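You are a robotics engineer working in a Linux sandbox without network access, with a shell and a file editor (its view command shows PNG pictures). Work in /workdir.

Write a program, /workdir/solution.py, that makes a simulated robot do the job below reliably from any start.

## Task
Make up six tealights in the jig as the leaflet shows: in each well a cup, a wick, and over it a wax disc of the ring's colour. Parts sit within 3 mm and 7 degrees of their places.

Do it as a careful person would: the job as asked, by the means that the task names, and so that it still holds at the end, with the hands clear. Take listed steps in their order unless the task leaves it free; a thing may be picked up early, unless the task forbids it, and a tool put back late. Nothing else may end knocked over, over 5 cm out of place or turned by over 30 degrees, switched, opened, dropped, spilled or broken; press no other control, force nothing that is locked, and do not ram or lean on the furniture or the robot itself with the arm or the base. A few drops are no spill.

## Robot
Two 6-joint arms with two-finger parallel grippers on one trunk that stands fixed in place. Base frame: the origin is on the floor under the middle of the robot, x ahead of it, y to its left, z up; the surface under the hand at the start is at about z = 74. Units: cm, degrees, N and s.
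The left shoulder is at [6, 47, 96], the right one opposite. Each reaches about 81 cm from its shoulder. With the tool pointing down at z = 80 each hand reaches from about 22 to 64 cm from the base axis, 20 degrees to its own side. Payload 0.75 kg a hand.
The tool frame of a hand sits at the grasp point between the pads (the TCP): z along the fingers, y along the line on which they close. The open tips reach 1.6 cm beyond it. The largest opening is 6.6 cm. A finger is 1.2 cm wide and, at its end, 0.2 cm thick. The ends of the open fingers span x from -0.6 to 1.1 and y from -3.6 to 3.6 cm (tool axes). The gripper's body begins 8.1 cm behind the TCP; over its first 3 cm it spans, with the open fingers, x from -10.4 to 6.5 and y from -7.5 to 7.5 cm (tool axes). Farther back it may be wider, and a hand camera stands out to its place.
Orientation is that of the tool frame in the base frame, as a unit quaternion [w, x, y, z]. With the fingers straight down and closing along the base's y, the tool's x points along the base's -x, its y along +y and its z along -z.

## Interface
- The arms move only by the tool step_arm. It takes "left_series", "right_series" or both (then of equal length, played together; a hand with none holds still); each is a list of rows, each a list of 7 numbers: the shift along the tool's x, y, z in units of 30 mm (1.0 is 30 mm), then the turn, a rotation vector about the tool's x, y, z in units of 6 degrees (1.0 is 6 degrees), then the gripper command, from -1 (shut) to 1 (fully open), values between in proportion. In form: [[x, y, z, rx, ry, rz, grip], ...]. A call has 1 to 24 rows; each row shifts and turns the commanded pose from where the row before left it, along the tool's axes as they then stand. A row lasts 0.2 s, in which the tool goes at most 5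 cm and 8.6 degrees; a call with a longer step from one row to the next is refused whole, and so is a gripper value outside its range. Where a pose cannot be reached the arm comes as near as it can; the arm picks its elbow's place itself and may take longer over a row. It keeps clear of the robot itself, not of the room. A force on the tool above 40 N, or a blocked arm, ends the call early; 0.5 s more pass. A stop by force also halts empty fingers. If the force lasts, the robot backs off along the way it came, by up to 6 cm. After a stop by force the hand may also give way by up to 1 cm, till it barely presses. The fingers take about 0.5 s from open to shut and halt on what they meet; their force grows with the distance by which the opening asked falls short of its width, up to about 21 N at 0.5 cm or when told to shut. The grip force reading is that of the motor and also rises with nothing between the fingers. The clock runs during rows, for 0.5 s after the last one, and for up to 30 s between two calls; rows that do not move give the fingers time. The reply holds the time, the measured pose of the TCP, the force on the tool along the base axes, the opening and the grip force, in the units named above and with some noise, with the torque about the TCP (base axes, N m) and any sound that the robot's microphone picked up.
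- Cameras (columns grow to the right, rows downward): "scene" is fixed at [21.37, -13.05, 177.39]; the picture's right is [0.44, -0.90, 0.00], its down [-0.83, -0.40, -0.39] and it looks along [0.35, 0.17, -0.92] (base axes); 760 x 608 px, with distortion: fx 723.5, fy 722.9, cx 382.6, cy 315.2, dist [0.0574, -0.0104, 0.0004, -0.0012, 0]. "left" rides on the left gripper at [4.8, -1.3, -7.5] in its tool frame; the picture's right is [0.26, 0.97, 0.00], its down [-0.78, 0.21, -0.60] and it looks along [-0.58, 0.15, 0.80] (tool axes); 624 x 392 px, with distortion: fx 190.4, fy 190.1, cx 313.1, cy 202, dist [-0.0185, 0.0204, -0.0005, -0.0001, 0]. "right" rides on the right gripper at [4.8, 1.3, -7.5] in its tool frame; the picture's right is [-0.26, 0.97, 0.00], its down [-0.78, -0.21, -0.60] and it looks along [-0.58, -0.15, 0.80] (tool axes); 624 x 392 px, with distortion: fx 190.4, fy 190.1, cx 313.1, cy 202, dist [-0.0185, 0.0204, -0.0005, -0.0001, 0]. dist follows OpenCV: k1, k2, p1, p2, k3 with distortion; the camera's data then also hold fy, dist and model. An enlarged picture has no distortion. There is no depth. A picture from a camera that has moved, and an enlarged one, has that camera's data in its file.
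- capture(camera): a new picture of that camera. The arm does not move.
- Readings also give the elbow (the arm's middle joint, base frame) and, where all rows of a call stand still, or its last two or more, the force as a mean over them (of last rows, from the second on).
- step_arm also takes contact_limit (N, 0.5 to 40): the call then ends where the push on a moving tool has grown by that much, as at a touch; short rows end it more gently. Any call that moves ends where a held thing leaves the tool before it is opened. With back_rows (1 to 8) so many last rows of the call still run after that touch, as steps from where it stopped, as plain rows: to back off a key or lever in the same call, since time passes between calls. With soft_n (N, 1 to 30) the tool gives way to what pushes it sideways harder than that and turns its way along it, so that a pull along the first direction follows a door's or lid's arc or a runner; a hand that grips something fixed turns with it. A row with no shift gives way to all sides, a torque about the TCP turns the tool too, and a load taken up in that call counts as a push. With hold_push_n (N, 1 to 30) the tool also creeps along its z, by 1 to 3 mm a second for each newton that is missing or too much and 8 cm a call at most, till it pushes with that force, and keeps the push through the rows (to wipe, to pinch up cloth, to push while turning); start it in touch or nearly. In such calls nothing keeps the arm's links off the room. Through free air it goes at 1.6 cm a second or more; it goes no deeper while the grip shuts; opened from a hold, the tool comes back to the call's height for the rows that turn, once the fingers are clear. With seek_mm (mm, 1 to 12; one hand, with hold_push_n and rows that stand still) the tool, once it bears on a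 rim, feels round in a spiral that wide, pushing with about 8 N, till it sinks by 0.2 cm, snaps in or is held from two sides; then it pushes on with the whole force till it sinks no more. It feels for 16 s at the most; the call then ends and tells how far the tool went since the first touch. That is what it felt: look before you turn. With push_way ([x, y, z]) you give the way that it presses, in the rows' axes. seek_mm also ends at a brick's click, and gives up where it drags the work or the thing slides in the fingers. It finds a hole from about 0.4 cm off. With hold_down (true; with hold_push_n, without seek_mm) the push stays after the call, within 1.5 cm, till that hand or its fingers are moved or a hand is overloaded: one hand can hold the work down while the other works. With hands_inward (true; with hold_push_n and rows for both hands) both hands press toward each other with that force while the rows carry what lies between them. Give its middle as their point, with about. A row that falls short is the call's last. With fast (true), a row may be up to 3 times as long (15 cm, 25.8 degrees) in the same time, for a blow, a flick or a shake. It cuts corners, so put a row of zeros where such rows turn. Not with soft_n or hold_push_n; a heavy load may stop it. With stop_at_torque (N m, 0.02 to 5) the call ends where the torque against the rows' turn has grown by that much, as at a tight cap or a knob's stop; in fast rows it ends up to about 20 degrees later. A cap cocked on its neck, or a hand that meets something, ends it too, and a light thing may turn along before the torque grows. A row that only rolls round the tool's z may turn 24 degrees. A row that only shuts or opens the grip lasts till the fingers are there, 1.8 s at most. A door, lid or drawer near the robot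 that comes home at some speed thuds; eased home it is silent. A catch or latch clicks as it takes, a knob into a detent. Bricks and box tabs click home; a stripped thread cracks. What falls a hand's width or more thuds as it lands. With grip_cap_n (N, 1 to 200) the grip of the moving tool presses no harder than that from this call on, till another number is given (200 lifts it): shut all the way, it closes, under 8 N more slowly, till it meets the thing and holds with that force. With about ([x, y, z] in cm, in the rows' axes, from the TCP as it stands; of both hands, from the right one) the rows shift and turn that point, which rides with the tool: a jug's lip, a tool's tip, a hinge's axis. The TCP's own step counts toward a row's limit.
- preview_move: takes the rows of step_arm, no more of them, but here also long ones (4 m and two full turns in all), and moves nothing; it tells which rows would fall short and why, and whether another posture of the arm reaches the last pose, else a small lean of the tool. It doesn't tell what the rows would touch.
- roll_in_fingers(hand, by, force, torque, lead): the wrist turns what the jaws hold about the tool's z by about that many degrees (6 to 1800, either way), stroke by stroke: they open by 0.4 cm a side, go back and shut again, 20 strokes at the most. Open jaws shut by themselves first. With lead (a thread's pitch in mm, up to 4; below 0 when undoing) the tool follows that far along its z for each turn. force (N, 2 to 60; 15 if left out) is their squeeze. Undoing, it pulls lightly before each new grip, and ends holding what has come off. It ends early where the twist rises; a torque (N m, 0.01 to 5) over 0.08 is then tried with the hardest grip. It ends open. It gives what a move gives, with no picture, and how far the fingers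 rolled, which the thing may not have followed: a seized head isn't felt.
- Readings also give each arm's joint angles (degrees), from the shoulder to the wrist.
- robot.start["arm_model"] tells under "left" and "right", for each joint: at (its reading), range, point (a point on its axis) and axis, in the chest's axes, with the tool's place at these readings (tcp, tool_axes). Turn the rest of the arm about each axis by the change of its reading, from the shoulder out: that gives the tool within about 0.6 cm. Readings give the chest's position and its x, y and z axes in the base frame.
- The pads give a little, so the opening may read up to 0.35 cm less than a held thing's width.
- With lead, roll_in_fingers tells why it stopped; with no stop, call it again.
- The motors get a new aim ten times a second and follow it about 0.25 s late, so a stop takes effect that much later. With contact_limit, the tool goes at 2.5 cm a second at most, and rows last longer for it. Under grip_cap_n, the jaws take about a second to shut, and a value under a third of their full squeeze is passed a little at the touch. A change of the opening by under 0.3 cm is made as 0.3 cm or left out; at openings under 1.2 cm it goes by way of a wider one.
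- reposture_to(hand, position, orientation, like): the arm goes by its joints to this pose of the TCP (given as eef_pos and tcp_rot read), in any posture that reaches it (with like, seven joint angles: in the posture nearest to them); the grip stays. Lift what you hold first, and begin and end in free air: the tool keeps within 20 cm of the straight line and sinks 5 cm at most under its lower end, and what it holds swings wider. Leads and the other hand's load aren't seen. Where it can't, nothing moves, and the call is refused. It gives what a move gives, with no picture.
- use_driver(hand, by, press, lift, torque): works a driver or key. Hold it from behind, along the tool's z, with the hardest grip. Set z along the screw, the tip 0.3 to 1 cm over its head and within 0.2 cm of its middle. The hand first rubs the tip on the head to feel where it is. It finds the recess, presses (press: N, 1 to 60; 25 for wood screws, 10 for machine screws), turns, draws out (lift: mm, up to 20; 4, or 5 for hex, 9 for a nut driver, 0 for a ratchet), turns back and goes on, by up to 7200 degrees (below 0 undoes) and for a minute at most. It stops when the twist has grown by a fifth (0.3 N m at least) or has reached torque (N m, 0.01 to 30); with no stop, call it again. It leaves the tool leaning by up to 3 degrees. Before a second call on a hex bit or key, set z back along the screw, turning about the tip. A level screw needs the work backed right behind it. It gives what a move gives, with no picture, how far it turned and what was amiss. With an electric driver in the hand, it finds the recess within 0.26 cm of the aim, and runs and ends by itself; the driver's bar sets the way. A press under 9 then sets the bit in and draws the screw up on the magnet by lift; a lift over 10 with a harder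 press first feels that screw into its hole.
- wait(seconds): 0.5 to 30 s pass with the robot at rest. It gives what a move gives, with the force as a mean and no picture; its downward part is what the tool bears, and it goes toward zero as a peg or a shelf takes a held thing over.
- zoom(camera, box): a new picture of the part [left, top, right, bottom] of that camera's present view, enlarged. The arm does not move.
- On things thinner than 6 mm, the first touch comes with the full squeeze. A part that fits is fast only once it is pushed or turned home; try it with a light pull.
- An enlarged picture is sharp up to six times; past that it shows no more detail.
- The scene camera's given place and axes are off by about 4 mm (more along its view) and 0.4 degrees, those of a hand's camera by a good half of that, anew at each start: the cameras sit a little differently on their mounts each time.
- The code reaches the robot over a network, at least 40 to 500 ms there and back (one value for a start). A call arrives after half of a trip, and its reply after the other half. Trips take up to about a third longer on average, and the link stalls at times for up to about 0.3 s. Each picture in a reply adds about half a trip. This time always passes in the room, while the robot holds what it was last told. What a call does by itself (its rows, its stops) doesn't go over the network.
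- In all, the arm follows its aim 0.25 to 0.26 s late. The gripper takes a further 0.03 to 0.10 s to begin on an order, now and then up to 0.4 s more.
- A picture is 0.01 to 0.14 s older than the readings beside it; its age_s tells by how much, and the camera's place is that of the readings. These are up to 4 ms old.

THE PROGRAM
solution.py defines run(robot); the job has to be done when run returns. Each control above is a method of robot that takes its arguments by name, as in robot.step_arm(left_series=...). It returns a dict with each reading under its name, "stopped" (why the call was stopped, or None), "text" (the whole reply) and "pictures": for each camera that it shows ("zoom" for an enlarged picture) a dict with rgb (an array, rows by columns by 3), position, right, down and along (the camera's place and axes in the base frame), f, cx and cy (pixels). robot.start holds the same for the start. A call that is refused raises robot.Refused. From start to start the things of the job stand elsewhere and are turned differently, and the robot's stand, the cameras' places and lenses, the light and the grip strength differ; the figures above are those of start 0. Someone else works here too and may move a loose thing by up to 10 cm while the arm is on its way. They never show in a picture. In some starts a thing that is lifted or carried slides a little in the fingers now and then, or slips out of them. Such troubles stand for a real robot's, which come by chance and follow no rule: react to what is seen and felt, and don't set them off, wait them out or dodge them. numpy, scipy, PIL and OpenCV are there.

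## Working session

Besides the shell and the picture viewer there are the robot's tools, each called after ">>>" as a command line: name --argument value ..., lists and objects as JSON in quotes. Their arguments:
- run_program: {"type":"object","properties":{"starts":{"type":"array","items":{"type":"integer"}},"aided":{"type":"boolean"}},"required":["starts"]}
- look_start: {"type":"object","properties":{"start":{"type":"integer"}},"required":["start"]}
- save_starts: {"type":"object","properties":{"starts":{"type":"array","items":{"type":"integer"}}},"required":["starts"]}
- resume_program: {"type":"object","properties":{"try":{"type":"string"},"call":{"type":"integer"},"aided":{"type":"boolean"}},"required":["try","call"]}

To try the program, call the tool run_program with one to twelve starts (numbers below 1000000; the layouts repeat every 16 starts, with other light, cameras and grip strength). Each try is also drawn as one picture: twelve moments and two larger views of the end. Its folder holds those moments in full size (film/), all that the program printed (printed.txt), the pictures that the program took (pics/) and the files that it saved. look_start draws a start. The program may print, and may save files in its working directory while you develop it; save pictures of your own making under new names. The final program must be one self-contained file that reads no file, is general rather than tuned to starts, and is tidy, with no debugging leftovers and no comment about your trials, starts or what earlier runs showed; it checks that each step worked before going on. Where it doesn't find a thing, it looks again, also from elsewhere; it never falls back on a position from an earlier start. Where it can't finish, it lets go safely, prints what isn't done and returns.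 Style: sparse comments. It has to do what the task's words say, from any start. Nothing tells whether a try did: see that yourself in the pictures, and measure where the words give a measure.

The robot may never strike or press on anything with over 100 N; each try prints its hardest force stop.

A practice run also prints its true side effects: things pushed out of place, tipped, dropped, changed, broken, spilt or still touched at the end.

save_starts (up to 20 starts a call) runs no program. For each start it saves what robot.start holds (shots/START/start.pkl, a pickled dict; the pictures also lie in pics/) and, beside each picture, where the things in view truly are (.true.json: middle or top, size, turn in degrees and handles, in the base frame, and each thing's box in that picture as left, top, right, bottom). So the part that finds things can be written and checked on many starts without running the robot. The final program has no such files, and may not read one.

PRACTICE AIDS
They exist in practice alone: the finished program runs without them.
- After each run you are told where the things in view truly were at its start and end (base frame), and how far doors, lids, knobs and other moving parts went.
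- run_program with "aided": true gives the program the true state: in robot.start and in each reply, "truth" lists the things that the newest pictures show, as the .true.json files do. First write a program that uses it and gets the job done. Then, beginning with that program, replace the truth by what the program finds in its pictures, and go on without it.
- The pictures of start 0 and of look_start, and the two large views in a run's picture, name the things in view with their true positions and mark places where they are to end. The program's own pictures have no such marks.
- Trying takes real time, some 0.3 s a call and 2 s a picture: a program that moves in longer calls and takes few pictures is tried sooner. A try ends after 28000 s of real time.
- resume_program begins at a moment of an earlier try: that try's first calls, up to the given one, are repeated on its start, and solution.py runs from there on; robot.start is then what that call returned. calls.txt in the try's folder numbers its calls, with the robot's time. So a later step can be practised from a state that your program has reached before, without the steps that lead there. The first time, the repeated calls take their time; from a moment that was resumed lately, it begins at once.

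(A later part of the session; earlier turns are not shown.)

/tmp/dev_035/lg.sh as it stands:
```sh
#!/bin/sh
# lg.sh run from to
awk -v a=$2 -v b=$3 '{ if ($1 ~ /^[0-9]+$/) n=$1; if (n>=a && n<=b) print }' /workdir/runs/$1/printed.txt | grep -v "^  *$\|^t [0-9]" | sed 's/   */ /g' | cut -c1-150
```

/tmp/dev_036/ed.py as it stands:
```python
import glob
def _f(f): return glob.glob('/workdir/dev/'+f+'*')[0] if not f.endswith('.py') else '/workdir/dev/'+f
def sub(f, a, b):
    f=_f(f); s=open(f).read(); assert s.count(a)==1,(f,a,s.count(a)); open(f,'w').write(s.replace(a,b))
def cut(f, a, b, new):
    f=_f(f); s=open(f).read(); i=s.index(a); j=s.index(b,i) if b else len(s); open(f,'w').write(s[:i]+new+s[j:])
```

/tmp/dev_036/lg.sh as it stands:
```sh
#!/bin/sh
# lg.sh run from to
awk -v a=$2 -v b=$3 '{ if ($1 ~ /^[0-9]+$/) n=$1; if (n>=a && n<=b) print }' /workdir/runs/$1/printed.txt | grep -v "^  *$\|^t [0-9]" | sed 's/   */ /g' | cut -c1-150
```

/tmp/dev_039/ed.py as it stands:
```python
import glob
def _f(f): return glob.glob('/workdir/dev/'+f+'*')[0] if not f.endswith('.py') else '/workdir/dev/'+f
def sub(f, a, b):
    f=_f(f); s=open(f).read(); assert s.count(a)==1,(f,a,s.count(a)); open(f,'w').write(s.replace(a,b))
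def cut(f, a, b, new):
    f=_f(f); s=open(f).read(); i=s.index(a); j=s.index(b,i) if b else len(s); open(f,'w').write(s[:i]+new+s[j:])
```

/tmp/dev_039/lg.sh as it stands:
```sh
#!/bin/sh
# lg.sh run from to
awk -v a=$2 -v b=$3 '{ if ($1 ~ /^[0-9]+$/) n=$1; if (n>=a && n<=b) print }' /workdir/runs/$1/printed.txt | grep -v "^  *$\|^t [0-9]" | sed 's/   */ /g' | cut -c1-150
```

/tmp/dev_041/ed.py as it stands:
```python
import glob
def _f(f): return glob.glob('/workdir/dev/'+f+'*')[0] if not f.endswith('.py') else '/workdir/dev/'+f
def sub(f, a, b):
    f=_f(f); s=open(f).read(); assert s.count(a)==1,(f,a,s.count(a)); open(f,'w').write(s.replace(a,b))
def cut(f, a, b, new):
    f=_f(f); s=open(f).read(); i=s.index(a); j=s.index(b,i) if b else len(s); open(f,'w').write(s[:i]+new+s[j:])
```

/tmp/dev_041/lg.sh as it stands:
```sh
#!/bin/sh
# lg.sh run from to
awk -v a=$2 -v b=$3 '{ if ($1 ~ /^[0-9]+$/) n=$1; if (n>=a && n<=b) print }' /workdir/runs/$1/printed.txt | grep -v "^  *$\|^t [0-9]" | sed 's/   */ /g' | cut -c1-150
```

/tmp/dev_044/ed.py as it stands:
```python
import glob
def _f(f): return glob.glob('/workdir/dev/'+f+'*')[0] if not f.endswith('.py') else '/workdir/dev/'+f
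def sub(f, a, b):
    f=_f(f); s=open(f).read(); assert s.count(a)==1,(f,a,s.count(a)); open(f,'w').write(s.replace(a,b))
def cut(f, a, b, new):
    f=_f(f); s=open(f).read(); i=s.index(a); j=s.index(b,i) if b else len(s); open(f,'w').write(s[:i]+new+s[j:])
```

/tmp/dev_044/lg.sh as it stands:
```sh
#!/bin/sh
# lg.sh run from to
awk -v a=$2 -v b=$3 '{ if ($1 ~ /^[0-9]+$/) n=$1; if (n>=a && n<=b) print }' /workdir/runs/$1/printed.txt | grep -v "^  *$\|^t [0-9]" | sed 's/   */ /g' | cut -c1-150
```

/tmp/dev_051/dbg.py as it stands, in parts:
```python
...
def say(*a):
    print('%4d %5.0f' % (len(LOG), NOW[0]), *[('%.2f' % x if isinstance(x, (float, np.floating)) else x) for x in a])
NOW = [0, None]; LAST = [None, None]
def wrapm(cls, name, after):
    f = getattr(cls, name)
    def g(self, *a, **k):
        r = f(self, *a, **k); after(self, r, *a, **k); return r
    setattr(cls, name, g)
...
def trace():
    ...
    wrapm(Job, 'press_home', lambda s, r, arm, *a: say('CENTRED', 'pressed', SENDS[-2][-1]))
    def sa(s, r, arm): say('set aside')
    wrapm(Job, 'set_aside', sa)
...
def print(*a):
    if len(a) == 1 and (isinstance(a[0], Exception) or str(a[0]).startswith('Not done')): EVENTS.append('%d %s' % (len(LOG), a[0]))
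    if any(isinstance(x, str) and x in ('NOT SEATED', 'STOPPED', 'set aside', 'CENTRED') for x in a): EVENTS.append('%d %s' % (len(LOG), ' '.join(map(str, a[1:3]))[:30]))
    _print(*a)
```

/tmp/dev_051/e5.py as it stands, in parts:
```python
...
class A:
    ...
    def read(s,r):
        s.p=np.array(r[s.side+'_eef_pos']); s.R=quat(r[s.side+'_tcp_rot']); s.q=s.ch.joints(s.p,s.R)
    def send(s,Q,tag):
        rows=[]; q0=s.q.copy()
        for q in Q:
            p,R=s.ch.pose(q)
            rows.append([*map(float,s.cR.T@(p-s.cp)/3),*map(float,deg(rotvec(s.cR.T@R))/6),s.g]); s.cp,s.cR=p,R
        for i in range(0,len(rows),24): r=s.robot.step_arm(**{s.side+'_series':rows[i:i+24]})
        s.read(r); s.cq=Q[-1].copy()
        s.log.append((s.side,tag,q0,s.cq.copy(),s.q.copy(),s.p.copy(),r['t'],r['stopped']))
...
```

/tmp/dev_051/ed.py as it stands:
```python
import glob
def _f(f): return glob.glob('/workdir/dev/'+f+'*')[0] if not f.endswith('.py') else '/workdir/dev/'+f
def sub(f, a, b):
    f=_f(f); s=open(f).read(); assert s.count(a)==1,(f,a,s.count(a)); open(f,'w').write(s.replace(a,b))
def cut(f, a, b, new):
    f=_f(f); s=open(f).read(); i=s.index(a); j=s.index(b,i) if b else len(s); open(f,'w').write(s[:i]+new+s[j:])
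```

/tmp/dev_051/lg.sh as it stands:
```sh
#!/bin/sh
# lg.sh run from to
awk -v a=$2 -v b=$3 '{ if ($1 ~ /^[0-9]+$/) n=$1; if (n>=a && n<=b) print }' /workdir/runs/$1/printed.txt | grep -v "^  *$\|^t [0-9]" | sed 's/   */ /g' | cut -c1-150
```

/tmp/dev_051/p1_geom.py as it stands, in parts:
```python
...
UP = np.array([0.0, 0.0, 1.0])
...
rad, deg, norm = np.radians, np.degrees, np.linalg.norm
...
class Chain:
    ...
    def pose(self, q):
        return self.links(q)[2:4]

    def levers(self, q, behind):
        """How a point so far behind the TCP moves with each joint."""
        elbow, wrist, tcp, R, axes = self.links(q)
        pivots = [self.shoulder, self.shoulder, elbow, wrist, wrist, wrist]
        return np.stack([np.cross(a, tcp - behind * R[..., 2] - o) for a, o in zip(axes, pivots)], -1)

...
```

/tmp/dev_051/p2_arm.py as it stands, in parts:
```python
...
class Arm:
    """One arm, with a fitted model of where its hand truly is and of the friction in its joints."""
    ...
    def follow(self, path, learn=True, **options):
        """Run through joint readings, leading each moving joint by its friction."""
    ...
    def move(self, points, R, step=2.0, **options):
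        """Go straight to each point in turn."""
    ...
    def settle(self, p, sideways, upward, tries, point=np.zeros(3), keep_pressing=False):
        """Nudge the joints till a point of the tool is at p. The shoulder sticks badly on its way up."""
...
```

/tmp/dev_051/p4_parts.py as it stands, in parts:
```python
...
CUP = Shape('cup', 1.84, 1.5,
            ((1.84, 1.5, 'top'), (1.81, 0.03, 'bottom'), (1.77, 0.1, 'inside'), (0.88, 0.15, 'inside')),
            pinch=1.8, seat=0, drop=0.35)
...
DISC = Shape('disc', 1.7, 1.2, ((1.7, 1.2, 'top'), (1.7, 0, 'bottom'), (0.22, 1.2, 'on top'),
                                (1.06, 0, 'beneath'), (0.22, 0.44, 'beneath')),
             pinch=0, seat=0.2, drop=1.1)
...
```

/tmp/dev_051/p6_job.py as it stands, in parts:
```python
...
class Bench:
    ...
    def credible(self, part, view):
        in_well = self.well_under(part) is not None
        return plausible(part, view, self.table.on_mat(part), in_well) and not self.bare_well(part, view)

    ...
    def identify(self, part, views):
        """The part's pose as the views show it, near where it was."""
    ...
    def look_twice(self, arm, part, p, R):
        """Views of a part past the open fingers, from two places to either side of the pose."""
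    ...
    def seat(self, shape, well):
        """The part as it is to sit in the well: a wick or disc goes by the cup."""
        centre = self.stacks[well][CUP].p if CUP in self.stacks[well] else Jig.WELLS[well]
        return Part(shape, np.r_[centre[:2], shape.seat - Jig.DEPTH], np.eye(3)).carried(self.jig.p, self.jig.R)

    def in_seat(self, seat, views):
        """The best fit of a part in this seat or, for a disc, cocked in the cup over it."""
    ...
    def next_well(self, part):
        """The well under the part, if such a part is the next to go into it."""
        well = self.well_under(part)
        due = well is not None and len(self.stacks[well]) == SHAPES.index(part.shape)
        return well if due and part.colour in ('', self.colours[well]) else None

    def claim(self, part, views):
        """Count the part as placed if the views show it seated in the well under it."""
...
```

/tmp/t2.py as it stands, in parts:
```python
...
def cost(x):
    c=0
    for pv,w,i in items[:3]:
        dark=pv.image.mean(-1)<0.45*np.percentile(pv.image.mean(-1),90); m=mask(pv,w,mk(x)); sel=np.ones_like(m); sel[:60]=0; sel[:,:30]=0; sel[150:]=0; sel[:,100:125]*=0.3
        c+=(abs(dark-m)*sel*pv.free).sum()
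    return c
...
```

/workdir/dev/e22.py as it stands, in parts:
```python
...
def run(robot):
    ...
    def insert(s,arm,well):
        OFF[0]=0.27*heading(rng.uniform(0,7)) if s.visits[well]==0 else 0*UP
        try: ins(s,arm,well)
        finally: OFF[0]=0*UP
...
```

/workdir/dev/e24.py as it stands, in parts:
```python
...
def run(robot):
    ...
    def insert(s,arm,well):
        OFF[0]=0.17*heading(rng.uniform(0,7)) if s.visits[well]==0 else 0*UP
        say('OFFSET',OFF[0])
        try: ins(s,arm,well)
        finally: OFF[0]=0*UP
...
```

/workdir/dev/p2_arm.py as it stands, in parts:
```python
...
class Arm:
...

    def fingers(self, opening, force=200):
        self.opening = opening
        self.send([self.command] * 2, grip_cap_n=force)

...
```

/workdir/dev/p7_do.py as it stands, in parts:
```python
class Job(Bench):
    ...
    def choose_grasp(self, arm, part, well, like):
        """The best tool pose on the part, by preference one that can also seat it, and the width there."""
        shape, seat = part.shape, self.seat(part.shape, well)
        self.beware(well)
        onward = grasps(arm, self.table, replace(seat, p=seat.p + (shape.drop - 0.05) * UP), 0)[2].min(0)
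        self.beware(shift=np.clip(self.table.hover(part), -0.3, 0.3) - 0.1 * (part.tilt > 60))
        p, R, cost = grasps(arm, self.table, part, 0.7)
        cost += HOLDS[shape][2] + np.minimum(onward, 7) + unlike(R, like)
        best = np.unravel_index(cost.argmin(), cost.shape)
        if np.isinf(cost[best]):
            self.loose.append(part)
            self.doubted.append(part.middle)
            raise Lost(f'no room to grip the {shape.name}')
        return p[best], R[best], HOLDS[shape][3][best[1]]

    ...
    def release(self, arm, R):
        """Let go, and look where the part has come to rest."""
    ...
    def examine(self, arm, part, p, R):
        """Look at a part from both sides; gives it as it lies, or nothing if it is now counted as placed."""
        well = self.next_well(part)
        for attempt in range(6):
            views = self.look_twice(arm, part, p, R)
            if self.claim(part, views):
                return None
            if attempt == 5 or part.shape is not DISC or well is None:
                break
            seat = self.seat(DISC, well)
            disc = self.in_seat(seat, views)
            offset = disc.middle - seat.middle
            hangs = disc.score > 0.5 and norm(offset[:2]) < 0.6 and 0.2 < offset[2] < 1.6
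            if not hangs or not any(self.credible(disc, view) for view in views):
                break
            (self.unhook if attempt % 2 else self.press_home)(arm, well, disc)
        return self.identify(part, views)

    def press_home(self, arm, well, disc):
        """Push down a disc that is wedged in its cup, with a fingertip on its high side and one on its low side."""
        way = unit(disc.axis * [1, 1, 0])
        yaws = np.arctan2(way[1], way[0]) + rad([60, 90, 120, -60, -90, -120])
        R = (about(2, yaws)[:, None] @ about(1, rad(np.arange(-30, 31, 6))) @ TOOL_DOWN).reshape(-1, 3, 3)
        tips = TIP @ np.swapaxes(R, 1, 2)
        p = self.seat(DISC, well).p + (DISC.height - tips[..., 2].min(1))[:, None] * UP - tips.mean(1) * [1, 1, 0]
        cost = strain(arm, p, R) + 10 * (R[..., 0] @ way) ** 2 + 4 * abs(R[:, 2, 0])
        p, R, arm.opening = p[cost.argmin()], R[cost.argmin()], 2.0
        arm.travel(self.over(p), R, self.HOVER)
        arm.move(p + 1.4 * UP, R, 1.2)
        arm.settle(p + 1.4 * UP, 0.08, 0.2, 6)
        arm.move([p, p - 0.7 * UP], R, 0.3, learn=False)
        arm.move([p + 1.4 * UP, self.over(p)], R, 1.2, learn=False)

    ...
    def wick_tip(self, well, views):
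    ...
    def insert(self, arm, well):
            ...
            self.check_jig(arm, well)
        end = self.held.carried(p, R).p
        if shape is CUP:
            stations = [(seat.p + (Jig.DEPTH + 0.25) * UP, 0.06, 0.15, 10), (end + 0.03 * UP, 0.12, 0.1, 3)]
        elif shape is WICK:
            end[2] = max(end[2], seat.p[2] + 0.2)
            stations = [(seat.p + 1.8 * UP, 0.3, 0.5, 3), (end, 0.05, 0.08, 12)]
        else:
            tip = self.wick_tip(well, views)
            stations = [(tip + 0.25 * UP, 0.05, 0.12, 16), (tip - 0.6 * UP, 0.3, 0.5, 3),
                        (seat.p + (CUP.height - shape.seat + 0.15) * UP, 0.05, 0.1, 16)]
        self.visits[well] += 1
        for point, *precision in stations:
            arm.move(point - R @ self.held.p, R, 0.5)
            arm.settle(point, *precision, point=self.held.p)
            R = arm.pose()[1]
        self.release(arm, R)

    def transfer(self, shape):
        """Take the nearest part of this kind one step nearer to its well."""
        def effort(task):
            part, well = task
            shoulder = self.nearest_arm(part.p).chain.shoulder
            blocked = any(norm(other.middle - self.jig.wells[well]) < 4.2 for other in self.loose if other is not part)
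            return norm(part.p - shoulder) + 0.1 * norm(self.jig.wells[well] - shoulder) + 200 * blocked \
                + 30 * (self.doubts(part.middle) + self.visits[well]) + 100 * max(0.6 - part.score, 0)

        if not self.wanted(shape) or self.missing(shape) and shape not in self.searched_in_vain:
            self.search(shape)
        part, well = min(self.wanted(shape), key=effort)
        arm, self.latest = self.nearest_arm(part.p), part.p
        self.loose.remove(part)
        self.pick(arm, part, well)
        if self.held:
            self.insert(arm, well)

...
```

```bash
cd /workdir; sh dev/lg.sh 052_start63 0 230 | grep -v "cal \|jig d\|ident\|grasp" | head -120
```

```text
 21 1013 survey [33.99 1.38 76.2 ] 17.91 [6, 0, 6] [6, 6, 6]
 43 1013 survey [33.99 1.38 76.2 ] 17.91 [0, 0, 6] [0, 0, 6]
 71 1293 settle [-0.2 -0. -0.3] (0.1, 0.06, 6) [-8.7, -4.5, 3.1]
 73 1302 held [0.02 0.02 2.11] beta 1 d [0.06 0.02 0.05] 1.5 deg s0.84 w 3.32
 74 1302 OFFSET [-0.09 0.14 0. ]
 78 1314 held [0.01 0.02 2.11] beta 0 d [-0.01 0. -0. ] 0.9 deg s0.71 w 3.32
 80 1314 SEATED 1 <wick [26.78 2.64 75.65] t4@-110 s0.60> off [ 0.08 0.05 -0.01]
 81 1327 settle [ 0.2 -0.2 0.4] (0.05, 0.12, 16) [1.0, 1.3, 2.2]
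 81 1329 settle [-0.6 -0.2 0.5] (0.3, 0.5, 3) [0.5, 3.4, 3.0]
 81 1345 settle [-0.3 -0.3 -0.4] (0.05, 0.1, 16) [-2.1, -7.3, -2.1]
 83 1352 NOT SEATED 1 <disc [26.71 2.72 76.31] t23@-78 s0.67> off [ 0.1 -0. 0.5]
 84 1358 settle [ 0.4 -0. -0.9] (0.08, 0.2, 6) [-0.2, -2.8, 3.2]
 84 1364 CENTRED pressed [-3.7, -3.0, 15.9]
 86 1368 NOT SEATED 1 <disc [26.58 2.63 76.55] t13@-77 s0.68> off [-0.05 0.01 0.78]
 87 1381 settle [ 0.2 -0.8 -1. ] (0.1, 0.06, 6) [2.1, 3.7, -1.7]
 87 1385 settle [ 0. 0.1 -0. ] (0.2, 0.15, 2) [5.9, 15.2, -2.3]
 87 1394 CENTRED unhooked
 89 1398 NOT SEATED 1 <disc [26.65 2.75 76.45] t19@-87 s0.68> off [-0. 0.07 0.66]
 90 1404 settle [ 0.4 -0.3 -0.8] (0.08, 0.2, 6) [-2.7, -7.9, -2.1]
 90 1410 CENTRED pressed [-4.5, -10.4, 19.4]
 92 1415 NOT SEATED 1 <disc [26.5 2.66 76.47] t16@-79 s0.69> off [-0.13 0.01 0.69]
 93 1422 settle [ 0.2 -0.8 0.5] (0.1, 0.06, 6) [-1.3, -3.3, 4.1]
 93 1426 settle [-0.7 0.2 0.9] (0.2, 0.15, 2) [-0.4, -1.4, -5.3]
 93 1435 CENTRED unhooked
 95 1439 NOT SEATED 1 <disc [26.61 2.66 76.33] t18@-97 s0.72> off [-0.07 -0.01 0.55]
 96 1445 settle [ 0. 0.5 -0.6] (0.08, 0.2, 6) [4.5, 9.9, -0.5]
 96 1451 CENTRED pressed [-1.7, -3.1, 15.8]
 98 1457 NOT SEATED 1 <disc [26.64 2.69 76.29] t18@-92 s0.73> off [-0.03 0.02 0.51]
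 102 1472 NOT SEATED 1 <disc [26.67 2.66 76.26] t17@-90 s0.74> off [ 0. -0. 0.48]
 103 1479 settle [ 0.1 0.8 -0.9] (0.08, 0.2, 6) [-2.3, 4.0, -2.2]
 103 1485 CENTRED pressed [-4.9, 9.0, 17.2]
 105 1493 NOT SEATED 1 <disc [26.69 2.71 76.29] t17@-86 s0.73> off [0.04 0.05 0.51]
 106 1503 settle [ 0.7 -0.2 0.4] (0.1, 0.06, 6) [-5.1, 10.5, 1.0]
 106 1507 settle [-0.3 0.4 -1.2] (0.2, 0.15, 2) [4.0, -6.9, -5.2]
 106 1516 CENTRED unhooked
 108 1523 NOT SEATED 1 <disc [26.65 2.69 76.29] t16@-84 s0.74> off [0. 0.04 0.52]
 109 1530 settle [-0.2 -0.1 1.5] (0.08, 0.2, 6) [-0.1, -1.6, 4.3]
 109 1536 CENTRED pressed [0.1, 1.7, 17.4]
 111 1544 NOT SEATED 1 <disc [26.69 2.73 76.33] t17@-86 s0.73> off [0.04 0.07 0.55]
 112 1556 settle [0.4 0.4 0.5] (0.1, 0.06, 6) [3.0, -7.5, 0.3]
 112 1560 settle [ 0.4 -1.1 -0.3] (0.2, 0.15, 2) [2.1, -2.8, -6.5]
 112 1569 CENTRED unhooked
 114 1576 NOT SEATED 1 <disc [26.7 2.39 76.36] t2@-71 s0.78> off [ 0.04 -0.12 0.61]
 115 1583 settle [-0.3 -0.6 0.6] (0.08, 0.2, 6) [0.8, -1.8, 3.6]
 115 1589 CENTRED pressed [-2.8, 5.0, 19.5]
 117 1598 NOT SEATED 1 <disc [26.69 2.57 76.07] t7@-88 s0.77> off [0.03 0. 0.31]
no room to grip the disc
 121 1607 survey [34. 1.38 76.2 ] 17.90 [0, 0, 6] [0, 0, 6]
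 125 1629 settle [ 0.7 0. -0.3] (0.1, 0.06, 6) [-6.2, -4.6, 1.6]
 127 1637 held [-0.07 0.02 1.88] beta 1 d [-0.12 0.02 -0.19] 0.5 deg s0.79 w 3.36
 128 1637 OFFSET [ 0.12 -0.12 0. ]
 128 1646 settle [ 0.1 -1.3 -0.8] (0.3, 0.08, 4) [-4.7, -4.9, 2.6]
 131 1654 set aside
 134 1670 settle [-0.8 0.4 -0.5] (0.1, 0.06, 6) [-5.7, -7.0, 2.7]
 136 1679 held [0.07 0. 2.06] beta 1 d [0.11 0. 0.01] 1.4 deg s0.65 w 3.36
 137 1679 OFFSET [-0.02 0.17 0. ]
 141 1689 held [0.06 0.02 2.06] beta 2 d [-0.01 0.01 -0.01] 3.0 deg s0.62 w 3.36
 143 1689 SEATED 0 <wick [28.81 -3.76 75.62] t0@-177 s0.57> off [ 0.06 0.04 -0. ]
 144 1693 settle [ 0.1 0.3 -0. ] (0.05, 0.12, 16) [-5.2, -10.2, 0.8]
 144 1695 settle [0. 1. 0.2] (0.3, 0.5, 3) [1.3, 2.6, 4.0]
 144 1700 settle [-0.1 -0.3 0.1] (0.05, 0.1, 16) [0.5, 0.8, -1.9]
 146 1707 SEATED 0 <disc [28.76 -3.7 75.63] t0@13 s0.85> off [ 0.02 0.11 -0.09]
 153 1731 settle [-0.2 -0.3 -0.5] (0.1, 0.06, 6) [-10.7, -14.4, 1.8]
 155 1740 held [0.55 0.01 2.11] beta 23 d [-0.01 0.01 -0.05] 1.1 deg s0.78 w 3.36
 156 1740 OFFSET [ 0.16 -0.04 0. ]
 160 1751 held [0.55 0. 2.1 ] beta 23 d [ 0.01 -0. -0.02] 0.2 deg s0.74 w 3.36
 162 1751 SEATED 2 <wick [34.94 -1.66 75.67] t0@31 s0.52> off [-0.07 0.09 0. ]
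 163 1769 settle [ 0.1 -0. -0.6] (0.05, 0.12, 16) [-4.9, -7.8, 2.6]
 163 1771 settle [ 0.7 -0.3 0.1] (0.3, 0.5, 3) [1.9, 1.8, 3.2]
 163 1773 settle [-0.3 -0.2 0.1] (0.05, 0.1, 16) [0.2, 0.2, 3.7]
 165 1780 SEATED 2 <disc [34.98 -1.78 75.74] t0@31 s0.71> off [-0.04 -0.04 -0.02]
 169 1800 settle [0.7 0.5 0.5] (0.1, 0.06, 6) [-3.7, -2.9, 3.0]
 171 1808 held [0.53 0. 2.12] beta 22 d [-0.15 0. -0.1 ] 0.3 deg s0.80 w 3.32
 172 1808 OFFSET [-0.16 -0.05 0. ]
 176 1820 held [0.53 0. 2.13] beta 22 d [-0. 0. 0.01] 0.1 deg s0.70 w 3.32
 178 1820 SEATED 3 <wick [33.02 4.52 75.66] t0@8 s0.60> off [ 0.07 -0.02 0. ]
 179 1826 settle [-0.1 -0.1 0.3] (0.05, 0.12, 16) [0.9, 3.3, 1.9]
 179 1828 settle [-0.3 -1.1 -2.8] (0.3, 0.5, 3) [-0.8, -1.8, 2.5]
 179 1831 settle [ 0.2 0. -0.8] (0.05, 0.1, 16) [-2.5, -2.2, 2.0]
 181 1839 SEATED 3 <disc [32.98 4.63 75.63] t0@78 s0.68> off [ 0.02 0.08 -0.13]
 185 1856 settle [ 0.2 0. -0.2] (0.1, 0.06, 6) [-11.6, -4.6, 4.0]
 187 1864 held [ 0.54 -0. 1.57] beta 58 d [ 0.02 -0. 0.04] 1.4 deg s0.74 w 3.36
 188 1864 OFFSET [-0.01 -0.17 0. ]
 188 1880 settle [-0.5 0.6 -0.4] (0.3, 0.08, 4) [-1.1, -0.4, -1.0]
 191 1888 set aside
 194 1917 settle [0.1 0.7 0.5] (0.1, 0.06, 6) [2.2, 2.7, -1.9]
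 196 1925 held [0.41 0.01 2.28] beta 14 d [-0.01 0.01 0.03] 0.6 deg s0.72 w 3.28
 197 1925 OFFSET [-0.11 -0.13 0. ]
 201 1938 held [0.52 0.02 2.45] beta 17 d [0.11 0.02 0.16] 2.3 deg s0.67 w 3.28
 203 1938 SEATED 5 <wick [39.26 6.45 75.65] t0@-10 s0.58> off [ 0.04 -0.12 0. ]
 204 1948 settle [-0. -0.3 -0.8] (0.05, 0.12, 16) [-0.8, -1.0, -2.6]
 204 1950 settle [-0.9 -0.2 1.1] (0.3, 0.5, 3) [-0.6, -1.5, 2.8]
 204 1963 settle [ 0.2 0.4 -0.1] (0.05, 0.1, 16) [7.3, 12.1, -1.5]
 206 1971 SEATED 5 <disc [39.34 6.6 75.72] t0@34 s0.71> off [ 0.11 0.04 -0.02]
 210 1991 settle [-0.2 0.5 -0.3] (0.1, 0.06, 6) [-2.2, -1.3, -1.2]
 212 1999 held [0.89 0.03 2.16] beta 44 d [-0.01 0.03 0.06] 0.3 deg s0.68 w 3.36
 213 1999 OFFSET [0.1 0.14 0. ]
 217 2013 held [0.88 0.03 2.19] beta 44 d [-0.01 0. 0.03] 0.2 deg s0.75 w 3.36
 219 2013 SEATED 4 <wick [41.28 0.22 75.7 ] t0@67 s0.49> off [-0.01 -0.01 0.01]
 220 2018 settle [-0.1 0.3 -0.2] (0.05, 0.12, 16) [-6.0, -4.4, -1.8]
 220 2020 settle [ 0.3 -0.1 -0.4] (0.3, 0.5, 3) [-8.5, -7.7, 3.5]
 220 2024 settle [ 0.1 -0.1 0.4] (0.05, 0.1, 16) [-1.6, -0.1, 2.5]
 222 2032 SEATED 4 <disc [41.44 0.19 75.85] t0@-128 s0.63> off [ 0.15 -0.04 0.06]
 225 2047 SEATED 1 <disc [26.7 2.53 75.65] t0@-51 s0.81> off [-0. 0.06 -0.14]
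```

```bash
cd /workdir; cat > /tmp/w3.py <<'EOF'
import numpy as np
np.set_printoptions(precision=2,suppress=True,linewidth=220)
D=np.load('/tmp/w1.npy'); cnt=D[:,0]; d=D[:,1:4]; e=D[:,4:7]; dq=D[:,7:13]; eq=D[:,13:19]
def rep(name,m):
    if m.sum()<15: return
    lat=np.hypot(e[m,0],e[m,1])*10
    print('%-22s'%name,m.sum(),'mean',e[m].mean(0)*10,'sd',e[m].std(0)*10,'pct50/90/99',np.percentile(lat,[50,90,99]),'>1.5: %.3f >2: %.3f >2.5 %.3f'%((lat>1.5).mean(),(lat>2).mean(),(lat>2.5).mean()),'eq sd',eq[m,:5].std(0))
S=np.sign(np.round(dq[:,:5],4))
n=cnt==2
for s1 in (-1,0,1):
  for s2 in (-1,0,1):
    for s4 in (-1,0,1):
      rep('sh%+d el%+d wr%+d'%(s1,s2,s4),n&(S[:,1]==s1)&(S[:,2]==s2)&(S[:,4]==s4))
m=(cnt>2)&(-d[:,2]>.5)&(np.hypot(d[:,0],d[:,1])<.3)
for a,b in ((-3,-.4),(-.4,-.1),(-.1,0),(0,.1),(.1,.4),(.4,3)): rep('down el %.1f..%.1f'%(a,b),m&(dq[:,2]>a)&(dq[:,2]<=b))
m=n&(S[:,1]==-1)&(S[:,2]==0)
for a,b in ((0,.15),(.15,.3),(.3,.5),(.5,2)): rep('sh dive %.2f'%a,m&(-dq[:,1]>a)&(-dq[:,1]<=b))
EOF
python3 /tmp/w3.py
```

```text
sh-1 el-1 wr+0         528 mean [-0.09  0.   -0.17] sd [1.16 0.63 1.62] pct50/90/99 [0.99 2.24 3.23] >1.5: 0.233 >2: 0.121 >2.5 0.051 eq sd [0.07 0.16 0.26 0.17 0.2 ]
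sh-1 el+0 wr-1         836 mean [-0.08  0.01 -0.32] sd [1.03 0.56 1.35] pct50/90/99 [0.91 1.85 2.59] >1.5: 0.214 >2: 0.065 >2.5 0.014 eq sd [0.07 0.17 0.18 0.12 0.26]
sh-1 el+0 wr+0         512 mean [0.22 0.   0.25] sd [0.66 0.48 1.23] pct50/90/99 [0.63 1.31 2.11] >1.5: 0.053 >2: 0.016 >2.5 0.004 eq sd [0.05 0.15 0.15 0.13 0.17]
sh-1 el+0 wr+1         35 mean [ 0.29 -0.08  0.53] sd [1.01 0.55 1.56] pct50/90/99 [0.98 1.84 2.12] >1.5: 0.286 >2: 0.057 >2.5 0.000 eq sd [0.06 0.16 0.21 0.23 0.26]
sh-1 el+1 wr+0         241 mean [ 0.19 -0.06 -0.06] sd [0.97 0.48 0.8 ] pct50/90/99 [0.77 1.7  2.73] >1.5: 0.149 >2: 0.071 >2.5 0.029 eq sd [0.07 0.14 0.25 0.17 0.18]
sh+0 el-1 wr-1         24 mean [ 0.82 -0.19  0.7 ] sd [0.9  0.46 0.87] pct50/90/99 [0.86 2.15 2.44] >1.5: 0.292 >2: 0.250 >2.5 0.000 eq sd [0.04 0.09 0.16 0.29 0.26]
sh+0 el-1 wr+0         636 mean [-0.08  0.   -0.03] sd [1.02 0.49 1.1 ] pct50/90/99 [0.83 1.79 2.84] >1.5: 0.178 >2: 0.068 >2.5 0.020 eq sd [0.06 0.05 0.23 0.13 0.19]
sh+0 el-1 wr+1         161 mean [-0.46  0.05 -0.31] sd [1.22 0.6  1.35] pct50/90/99 [1.08 2.37 3.63] >1.5: 0.273 >2: 0.143 >2.5 0.062 eq sd [0.07 0.07 0.27 0.11 0.25]
sh+0 el+0 wr-1         301 mean [ 0.18 -0.04  0.25] sd [0.82 0.53 0.79] pct50/90/99 [0.75 1.48 2.33] >1.5: 0.096 >2: 0.040 >2.5 0.003 eq sd [0.06 0.06 0.17 0.13 0.24]
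sh+0 el+0 wr+0         143 mean [0.06 0.02 0.08] sd [0.41 0.64 0.54] pct50/90/99 [0.62 1.11 1.83] >1.5: 0.035 >2: 0.000 >2.5 0.000 eq sd [0.07 0.05 0.13 0.13 0.16]
sh+0 el+0 wr+1         355 mean [-0.15  0.01  0.11] sd [0.85 0.55 0.63] pct50/90/99 [0.77 1.62 2.37] >1.5: 0.127 >2: 0.025 >2.5 0.008 eq sd [0.06 0.05 0.15 0.15 0.26]
sh+0 el+1 wr-1         137 mean [0.79 0.01 0.62] sd [1.26 0.57 1.32] pct50/90/99 [1.03 2.53 3.82] >1.5: 0.336 >2: 0.212 >2.5 0.102 eq sd [0.07 0.07 0.29 0.14 0.27]
sh+0 el+1 wr+0         680 mean [ 0.47 -0.    0.59] sd [1.13 0.55 1.33] pct50/90/99 [0.93 2.09 3.59] >1.5: 0.246 >2: 0.113 >2.5 0.051 eq sd [0.06 0.06 0.28 0.14 0.2 ]
sh+0 el+1 wr+1         967 mean [0.3  0.   0.56] sd [1.18 0.59 1.53] pct50/90/99 [0.95 2.13 3.39] >1.5: 0.252 >2: 0.119 >2.5 0.056 eq sd [0.07 0.07 0.33 0.14 0.29]
sh+1 el-1 wr-1         16 mean [0.27 0.13 0.33] sd [0.81 1.02 0.6 ] pct50/90/99 [0.69 2.33 3.12] >1.5: 0.188 >2: 0.188 >2.5 0.125 eq sd [0.13 0.06 0.13 0.11 0.19]
down el -3.0..-0.4     151 mean [-0.09  0.06 -0.12] sd [0.78 0.67 1.11] pct50/90/99 [0.76 1.62 2.48] >1.5: 0.126 >2: 0.026 >2.5 0.013 eq sd [0.07 0.16 0.28 0.15 0.27]
down el -0.4..-0.1     512 mean [-0.32  0.   -0.15] sd [0.77 0.63 1.26] pct50/90/99 [0.77 1.55 2.87] >1.5: 0.121 >2: 0.041 >2.5 0.021 eq sd [0.07 0.17 0.23 0.16 0.27]
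down el -0.1..0.0      139 mean [-0.36 -0.02 -0.18] sd [0.81 0.64 1.13] pct50/90/99 [0.79 1.74 2.77] >1.5: 0.144 >2: 0.050 >2.5 0.022 eq sd [0.07 0.16 0.24 0.18 0.24]
down el 0.0..0.1       110 mean [0.46 0.03 0.58] sd [1.38 0.78 2.07] pct50/90/99 [1.36 2.51 3.61] >1.5: 0.382 >2: 0.236 >2.5 0.109 eq sd [0.08 0.19 0.3  0.18 0.3 ]
down el 0.1..0.4       110 mean [ 0.04  0.03 -0.06] sd [1.6  0.78 1.95] pct50/90/99 [1.17 3.22 4.08] >1.5: 0.373 >2: 0.245 >2.5 0.164 eq sd [0.08 0.16 0.31 0.23 0.24]
down el 0.4..3.0       49 mean [-0.14 -0.1  -0.24] sd [1.71 0.84 1.93] pct50/90/99 [1.28 2.96 4.72] >1.5: 0.408 >2: 0.306 >2.5 0.224 eq sd [0.09 0.2  0.42 0.17 0.35]
sh dive 0.00           470 mean [ 0.17  0.02 -0.1 ] sd [0.78 0.52 1.11] pct50/90/99 [0.69 1.49 2.29] >1.5: 0.100 >2: 0.032 >2.5 0.004 eq sd [0.06 0.14 0.18 0.12 0.23]
sh dive 0.15           309 mean [ 0.25 -0.04  0.22] sd [0.85 0.53 1.49] pct50/90/99 [0.77 1.65 2.28] >1.5: 0.146 >2: 0.039 >2.5 0.003 eq sd [0.06 0.18 0.2  0.13 0.24]
sh dive 0.30           416 mean [-0.19  0.03 -0.26] sd [1.03 0.55 1.49] pct50/90/99 [0.9  1.83 2.73] >1.5: 0.216 >2: 0.062 >2.5 0.024 eq sd [0.06 0.17 0.15 0.12 0.24]
sh dive 0.50           188 mean [-0.13 -0.03 -0.17] sd [0.99 0.52 1.24] pct50/90/99 [0.91 1.82 2.31] >1.5: 0.181 >2: 0.059 >2.5 0.005 eq sd [0.07 0.15 0.13 0.14 0.22]
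```

```bash
cd /workdir && cat > /tmp/x.py <<'EOF'
exec(open('/workdir/dev/ed.py').read())
sub('p2_arm',"""    def fingers(self, opening, force=200):""","""    def arc(self, point):
        \"\"\"How a point of the tool moves for each centimetre that the shoulder alone raises it.\"\"\"
        lever = self.chain.levers(self.q, -point[2])[:, 1]
        return lever / lever[2]

    def dip(self, point, height):
        \"\"\"Lower a point of the tool by the shoulder alone: joints that are left at rest add no scatter.\"\"\"
        for _ in range(3):
            p, R = self.pose()
            excess, self.aim = (p + R @ point)[2] - height, self.q
            if excess > 0.12:
                self.follow([self.q - excess / self.chain.levers(self.q, 0)[2, 1] * np.eye(6)[1]], learn=False)

    def fingers(self, opening, force=200):""")
cut('p7_do',"""            tip = self.wick_tip(well, views)
""","""    def transfer""","""            tip, mouth = self.wick_tip(well, views), seat.p + (CUP.height - shape.seat) * UP
            stations = [(tip + 0.25 * UP, 0.05, 0.12, 16), (tip - 0.6 * UP, 0.3, 0.5, 3),
                        (mouth + 0.2 * arm.arc(self.held.p), 0.05, 0.12, 16)]
        self.visits[well] += 1
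        for point, *precision in stations:
            arm.move(point - R @ self.held.p, R, 0.5)
            arm.settle(point, *precision, point=self.held.p)
            R = arm.pose()[1]
        if shape is DISC:
            arm.dip(self.held.p, max(end[2], mouth[2] - 0.4))
        self.release(arm, R)

""")
sub('p7_do',"""        arm.move([p, p - 0.7 * UP], R, 0.3, learn=False)
""","""        arm.move([p, p - UP], R, 0.3, learn=False)
        arm.send([arm.command] * 24)
""")
cut('p7_do',"""        for attempt in range(6):
            views = self.look_twice""","""    def press_home""","""        for remedy in (self.press_home, self.unhook, self.press_home, self.unhook, self.press_home, None):
            views = self.look_twice(arm, part, p, R)
            if self.claim(part, views):
                return None
            disc = self.cocked(part, views)
            if disc is None:
                return self.identify(part, views)
            if remedy:
                remedy(arm, self.next_well(part), disc)
        self.doubted.append(part.middle)
        raise Cocked(disc)

""")
EOF
grep -n "release\|examine" dev/p7_do.py
```

```text
96:            part = self.examine(arm, part, above, looking)
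137:    def release(self, arm, R):
145:            part = self.examine(arm, part, self.over(p), R)
152:    def examine(self, arm, part, p, R):
233:        self.release(arm, R)
287:        self.release(arm, R)
```

```bash
cd /workdir && cat > /tmp/x.py <<'EOF'
exec(open('/workdir/dev/ed.py').read())
sub('p2_arm',"""    def fingers(self, opening, force=200):""","""    def arc(self, point):
        \"\"\"How a point of the tool moves for each centimetre that the shoulder alone raises it.\"\"\"
        lever = self.chain.levers(self.q, -point[2])[:, 1]
        return lever / lever[2]

    def dip(self, point, height):
        \"\"\"Lower a point of the tool by the shoulder alone: joints that are left at rest add no scatter.\"\"\"
        for _ in range(3):
            p, R = self.pose()
            excess, self.aim = (p + R @ point)[2] - height, self.q
            if excess > 0.12:
                self.follow([self.q - excess / self.chain.levers(self.q, 0)[2, 1] * np.eye(6)[1]], learn=False)

    def fingers(self, opening, force=200):""")
cut('p7_do',"""            tip = self.wick_tip(well, views)
""","""    def transfer""","""            tip, mouth = self.wick_tip(well, views), seat.p + (CUP.height - shape.seat) * UP
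            stations = [(tip + 0.25 * UP, 0.05, 0.12, 16), (tip - 0.6 * UP, 0.3, 0.5, 3),
                        (mouth + 0.2 * arm.arc(self.held.p), 0.05, 0.12, 16)]
        self.visits[well] += 1
        for point, *precision in stations:
            arm.move(point - R @ self.held.p, R, 0.5)
            arm.settle(point, *precision, point=self.held.p)
            R = arm.pose()[1]
        if shape is DISC:
            arm.dip(self.held.p, max(end[2], mouth[2] - 0.4))
        self.release(arm, R)

""")
sub('p7_do',"""        arm.move([p, p - 0.7 * UP], R, 0.3, learn=False)
""","""        arm.move([p, p - UP], R, 0.3, learn=False)
        arm.send([arm.command] * 24)
""")
cut('p7_do',"""        well = self.next_well(part)
        for attempt in range(6):""","""    def press_home""","""        well = self.next_well(part)
        for remedy in (self.press_home, self.unhook, self.press_home, self.unhook, self.press_home, None):
            views = self.look_twice(arm, part, p, R)
            if self.claim(part, views):
                return None
            if remedy is None or part.shape is not DISC or well is None:
                break
            disc = replace(self.in_seat(self.seat(DISC, well), views), colour=part.colour)
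            if disc.score < 0.5 or not self.hangs(disc, 1.6) or not any(self.credible(disc, view) for view in views):
                break
            remedy(arm, well, disc)
        return self.identify(part, views)

    def hangs(self, part, most):
        \"\"\"Whether the part is a disc that has stuck in its cup, at most so far over its seat.\"\"\"
        well = self.next_well(part)
        if part.shape is not DISC or well is None:
            return False
        offset = part.middle - self.seat(DISC, well).middle
        return norm(offset[:2]) < 0.6 and 0.2 < offset[2] < most

""")
sub('p7_do',"""        if np.isinf(cost[best]):
            self.loose""","""        if np.isinf(cost[best]) or self.hangs(part, 1):
            self.loose""")
s=open('/workdir/dev/dbg.py').read()
s=s.replace("""    def sa(s, r, arm): say('set aside')""","""    def dipped(s, r, point, height):
        p, R = s.pose(); say('    dipped', (p + R @ point).round(2), 'to %.2f' % height, NOW[1][s.side + '_ft_force'])
    wrapm(Arm, 'dip', dipped)
    fd = Arm.dip
    def dip(s, point, height):
        p, R = s.pose(); a = p + R @ point; arc = s.arc(point); fd(s, point, height); p, R = s.pose(); b = p + R @ point
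        say('    DIP', (10 * (b - a - arc * (b - a)[2])).round(1), 'depth %.2f' % (a - b)[2])
    Arm.dip = dip
    def sa(s, r, arm): say('set aside')""")
open('/workdir/dev/dbg.py','w').write(s)
EOF
python3 /tmp/x.py; ./build.sh e21
```

```text
(no output)
```

>>> resume_program --try "048_start50" --call 804

```text
start 50: the program ran to its end; ended at 1905 s after 184 calls; force stops 0; side effects: none; picture: runs/053_start50/film.png
truly, at the start (base frame, cm): tealight jig middle [53.5, -2.0, 75.1], turned -90.0 degrees; tealight cup middle [64.8, 26.1, 75.6], turned 158.0 degrees; wick middle [54.6, 11.7, 75.7], turned 0.0 degrees; cream wax disc middle [47.9, -18.2, 75.5], turned 171.0 degrees; tealight cup middle [50.0, 34.1, 75.6], turned -154.0 degrees; wick middle [45.7, 12.1, 75.7], turned 140.0 degrees; red wax disc middle [41.2, -16.4, 75.1], turned 50.0 degrees; tealight cup middle [67.2, 15.7, 75.6], turned -44.0 degrees; wick middle [54.0, 27.6, 76.6], turned 61.0 degrees; green wax disc middle [61.7, -37.6, 75.5], turned 35.0 degrees; tealight cup middle [59.0, 33.1, 75.6], turned 140.0 degrees; wick middle [50.0, -23.6, 76.6], turned 48.0 degrees; red wax disc middle [68.6, -27.5, 75.2], turned -42.0 degrees; tealight cup middle [48.6, 22.7, 75.6], turned -170.0 degrees; wick middle [58.7, -22.3, 76.6], turned 95.0 degrees; green wax disc middle [61.4, -30.8, 75.5], turned 83.0 degrees
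truly, at the end (base frame, cm): tealight jig middle [33.7, 0.2, 75.1], turned -97.0 degrees; tealight cup middle [29.7, -6.0, 76.3], turned 87.0 degrees; wick middle [37.0, -0.1, 77.4], turned -23.0 degrees; cream wax disc middle [36.2, -6.9, 76.9], turned -153.0 degrees; tealight cup middle [31.2, 7.1, 76.3], turned 157.0 degrees; wick middle [37.7, 6.4, 77.4], turned 128.0 degrees; red wax disc middle [30.4, 0.6, 76.9], turned 6.0 degrees; tealight cup middle [36.2, -6.8, 76.3], turned -74.0 degrees; wick middle [31.2, 7.2, 77.4], turned 28.0 degrees; green wax disc middle [61.7, -37.6, 75.5], turned 35.0 degrees; tealight cup middle [30.4, 0.6, 76.3], turned 68.0 degrees; wick middle [36.3, -6.8, 77.4], turned 77.0 degrees; red wax disc middle [68.6, -27.5, 75.2], turned -42.0 degrees; tealight cup middle [37.7, 6.4, 76.3], turned 166.0 degrees; wick middle [30.5, 0.5, 77.4], turned 102.0 degrees; green wax disc middle [61.4, -30.8, 75.5], turned 83.0 degrees
                                                                                                                                                                                                                                                                                                                                                                                                                                                                                                                                                                                                                                                                                                                                                                                                
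  35  1642 NOT SEATED 3 <disc [30.45  0.37 76.4 ] t21@-44 s0.71> off [-0.11  0.01  0.61]
  36  1659 CENTRED pressed [-1.9, -6.8, 22.6]
  38  1664 NOT SEATED 3 <disc [30.54  0.36 76.29] t18@-47 s0.70> off [-0.04  0.01  0.51]
  39  1685 CENTRED unhooked
  41  1690 NOT SEATED 3 <disc [30.53  0.38 76.35] t20@-47 s0.70> off [-0.04  0.02  0.57]
  42  1707 CENTRED pressed [-5.4, -10.3, 24.3]
  44  1713 NOT SEATED 3 <disc [30.56  0.35 76.29] t19@-53 s0.71> off [-0.03 -0.02  0.51]
  45  1733 CENTRED unhooked
  47  1737 NOT SEATED 3 <disc [30.54  0.41 76.34] t20@-48 s0.71> off [-0.04  0.05  0.56]
  48  1754 CENTRED pressed [-4.4, -10.4, 22.3]
  50  1759 NOT SEATED 3 <disc [30.55  0.38 76.35] t19@-54 s0.70> off [-0.05  0.02  0.56]
  51  1759   ident <rdisc [30.54  0.38 76.35] t19@-54 s0.70> hover 0.26
well 3 [30.71  0.21 76.2 ] <rdisc [30.54  0.38 76.35] t19@-54 s0.70>
  54  1766 NOT SEATED 0 <disc [36.22 -7.17 76.27] t24@17 s0.70> off [-0.03  0.02  0.47]
  55  1784 CENTRED pressed [-2.6, -5.7, 21.3]
  57  1791 NOT SEATED 0 <disc [36.2  -7.2  76.31] t24@16 s0.71> off [-0.05 -0.01  0.51]
  58  1813 CENTRED unhooked
  60  1818 NOT SEATED 0 <disc [36.33 -7.12 76.62] t11@8 s0.73> off [-0.03  0.02  0.86]
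  61  1836 CENTRED pressed [-7.5, -9.4, 26.4]
  63  1842 NOT SEATED 0 <disc [36.2  -7.17 76.33] t24@14 s0.70> off [-0.05  0.01  0.53]
  64  1866 CENTRED unhooked
  66  1871 NOT SEATED 0 <disc [36.19 -7.26 76.3 ] t24@28 s0.69> off [-0.08 -0.02  0.5 ]
  67  1890 CENTRED pressed [-1.6, -2.7, 18.9]
  69  1897 NOT SEATED 0 <disc [36.22 -7.29 76.31] t24@25 s0.69> off [-0.05 -0.06  0.51]
  70  1897   ident <cdisc [36.21 -7.29 76.31] t24@26 s0.69> hover 0.07
well 0 [36.48 -7.12 76.2 ] <cdisc [36.21 -7.29 76.31] t24@26 s0.69>
```

```bash
cd /workdir; cat > /tmp/x.py <<'EOF'
exec(open('/workdir/dev/ed.py').read())
cut('p7_do',"""        for remedy in (self.press_home""","""    def hangs""","""        for attempt in range(5):
            views = self.look_twice(arm, part, p, R)
            if self.claim(part, views):
                return None
            if attempt == 4 or part.shape is not DISC or well is None:
                break
            disc = replace(self.in_seat(self.seat(DISC, well), views), colour=part.colour)
            if disc.score < 0.5 or not self.hangs(disc, 1.6) or not any(self.credible(disc, view) for view in views):
                break
            on_rim = disc.p[2] + DISC.radius * np.sin(rad(disc.tilt)) > self.seat(CUP, well).p[2] + CUP.height - 0.25
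            (self.unhook if on_rim else self.press_home)(arm, well, disc)
        return self.identify(part, views)

""")
sub('p7_do',"""        arm.move([p, p - UP], R, 0.3, learn=False)
        arm.send([arm.command] * 24)
""","""        arm.move([p, p - 0.7 * UP], R, 0.3, learn=False)
""")
s=open('/workdir/dev/e24.py').read()
s=s.replace("OFF[0]=0.17*heading","OFF[0]=0.27*heading")
open('/workdir/dev/e24.py','w').write(s)
EOF
python3 /tmp/x.py; ./build.sh e24
```

```text
(no output)
```

>>> resume_program --try "044_start63" --call 543

```text
start 63: the program ran to its end; ended at 3014 s after 1069 calls; force stops 0; side effects: none; picture: runs/054_start63/film.png
truly, at the start (base frame, cm): tealight jig middle [48.3, 9.3, 75.1], turned 10.0 degrees; tealight cup middle [48.8, 39.9, 75.6], turned 113.0 degrees; wick middle [52.5, 47.3, 74.4], turned 3.0 degrees; cream wax disc middle [68.5, -21.0, 75.4], turned 99.0 degrees; tealight cup middle [67.3, 34.8, 75.6], turned -168.0 degrees; wick middle [59.0, 39.6, 76.6], turned 51.0 degrees; red wax disc middle [46.0, -6.8, 75.4], turned 39.0 degrees; tealight cup middle [67.4, 22.0, 75.3], turned -89.0 degrees; wick middle [49.8, 26.1, 76.6], turned -125.0 degrees; green wax disc middle [58.4, -8.0, 75.5], turned 11.0 degrees; tealight cup middle [54.5, 41.0, 75.6], turned 90.0 degrees; wick middle [66.5, -15.0, 76.6], turned 55.0 degrees; red wax disc middle [47.9, -25.2, 75.5], turned -91.0 degrees; tealight cup middle [67.3, 28.3, 75.6], turned -62.0 degrees; wick middle [52.1, -20.9, 76.6], turned 72.0 degrees; green wax disc middle [67.1, -9.5, 75.5], turned 109.0 degrees
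truly, at the end (base frame, cm): tealight jig middle [34.1, 1.4, 75.1], turned 18.0 degrees; tealight cup middle [26.8, 2.5, 76.3], turned 61.0 degrees; wick middle [26.8, 2.5, 77.4], turned 128.0 degrees; cream wax disc middle [39.3, 6.6, 76.9], turned 173.0 degrees; tealight cup middle [28.8, -3.8, 76.3], turned 117.0 degrees; wick middle [39.4, 6.7, 77.4], turned 1.0 degrees; red wax disc middle [35.0, -1.8, 76.3], turned 37.0 degrees; tealight cup middle [41.4, 0.2, 76.3], turned -25.0 degrees; wick middle [33.0, 4.6, 77.4], turned -169.0 degrees; green wax disc middle [33.1, 4.5, 76.3], turned 30.0 degrees; tealight cup middle [39.3, 6.6, 76.3], turned 44.0 degrees; wick middle [41.4, 0.3, 77.4], turned 136.0 degrees; red wax disc middle [26.7, 2.5, 76.3], turned -95.0 degrees; tealight cup middle [35.0, -1.8, 76.3], turned -85.0 degrees; wick middle [28.9, -3.9, 77.4], turned 102.0 degrees; green wax disc middle [41.3, 0.2, 76.3], turned -114.0 degrees
                                                                                                                                                                                                                                                                                                                                                                                                                                                                                                                                                                                                                                                                                                                                                                                                                                                                                                                                                                                                                                                                                                                                                                                                                                                                                                                                                                                                                                                                                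                                                                                                                                                                                                                                                                                                                                                                                                                                                                 
t 3014 placed 18 events: 83 NS 1; 84 CENTRED unhooked; 86 NS 1; 87 CENTRED unhooked; 89 NS 1; 90 CENTRED unhooked; 92 NS 1; 93 CENTRED pressed; 95 NS 1; 99 NS 1; 100 CENTRED pressed; 102 NS 1; 103 CENTRED pressed; 105 NS 1; 106 CENTRED pressed; 108 NS 1; 109 CENTRED pressed; 111 NS 1; 113 no room to grip the disc; 166 NS 3; 167 CENTRED unhooked; 169 NS 3; 170 CENTRED unhooked; 172 NS 3; 173 CENTRED unhooked; 175 NS 3; 176 CENTRED unhooked; 178 NS 3; 182 NS 3; 183 CENTRED unhooked; 185 NS 3; 186 CENTRED unhooked; 188 NS 3; 189 CENTRED unhooked; 191 NS 3; 192 CENTRED pressed; 194 NS 3; 196 no room to grip the disc; 208
```

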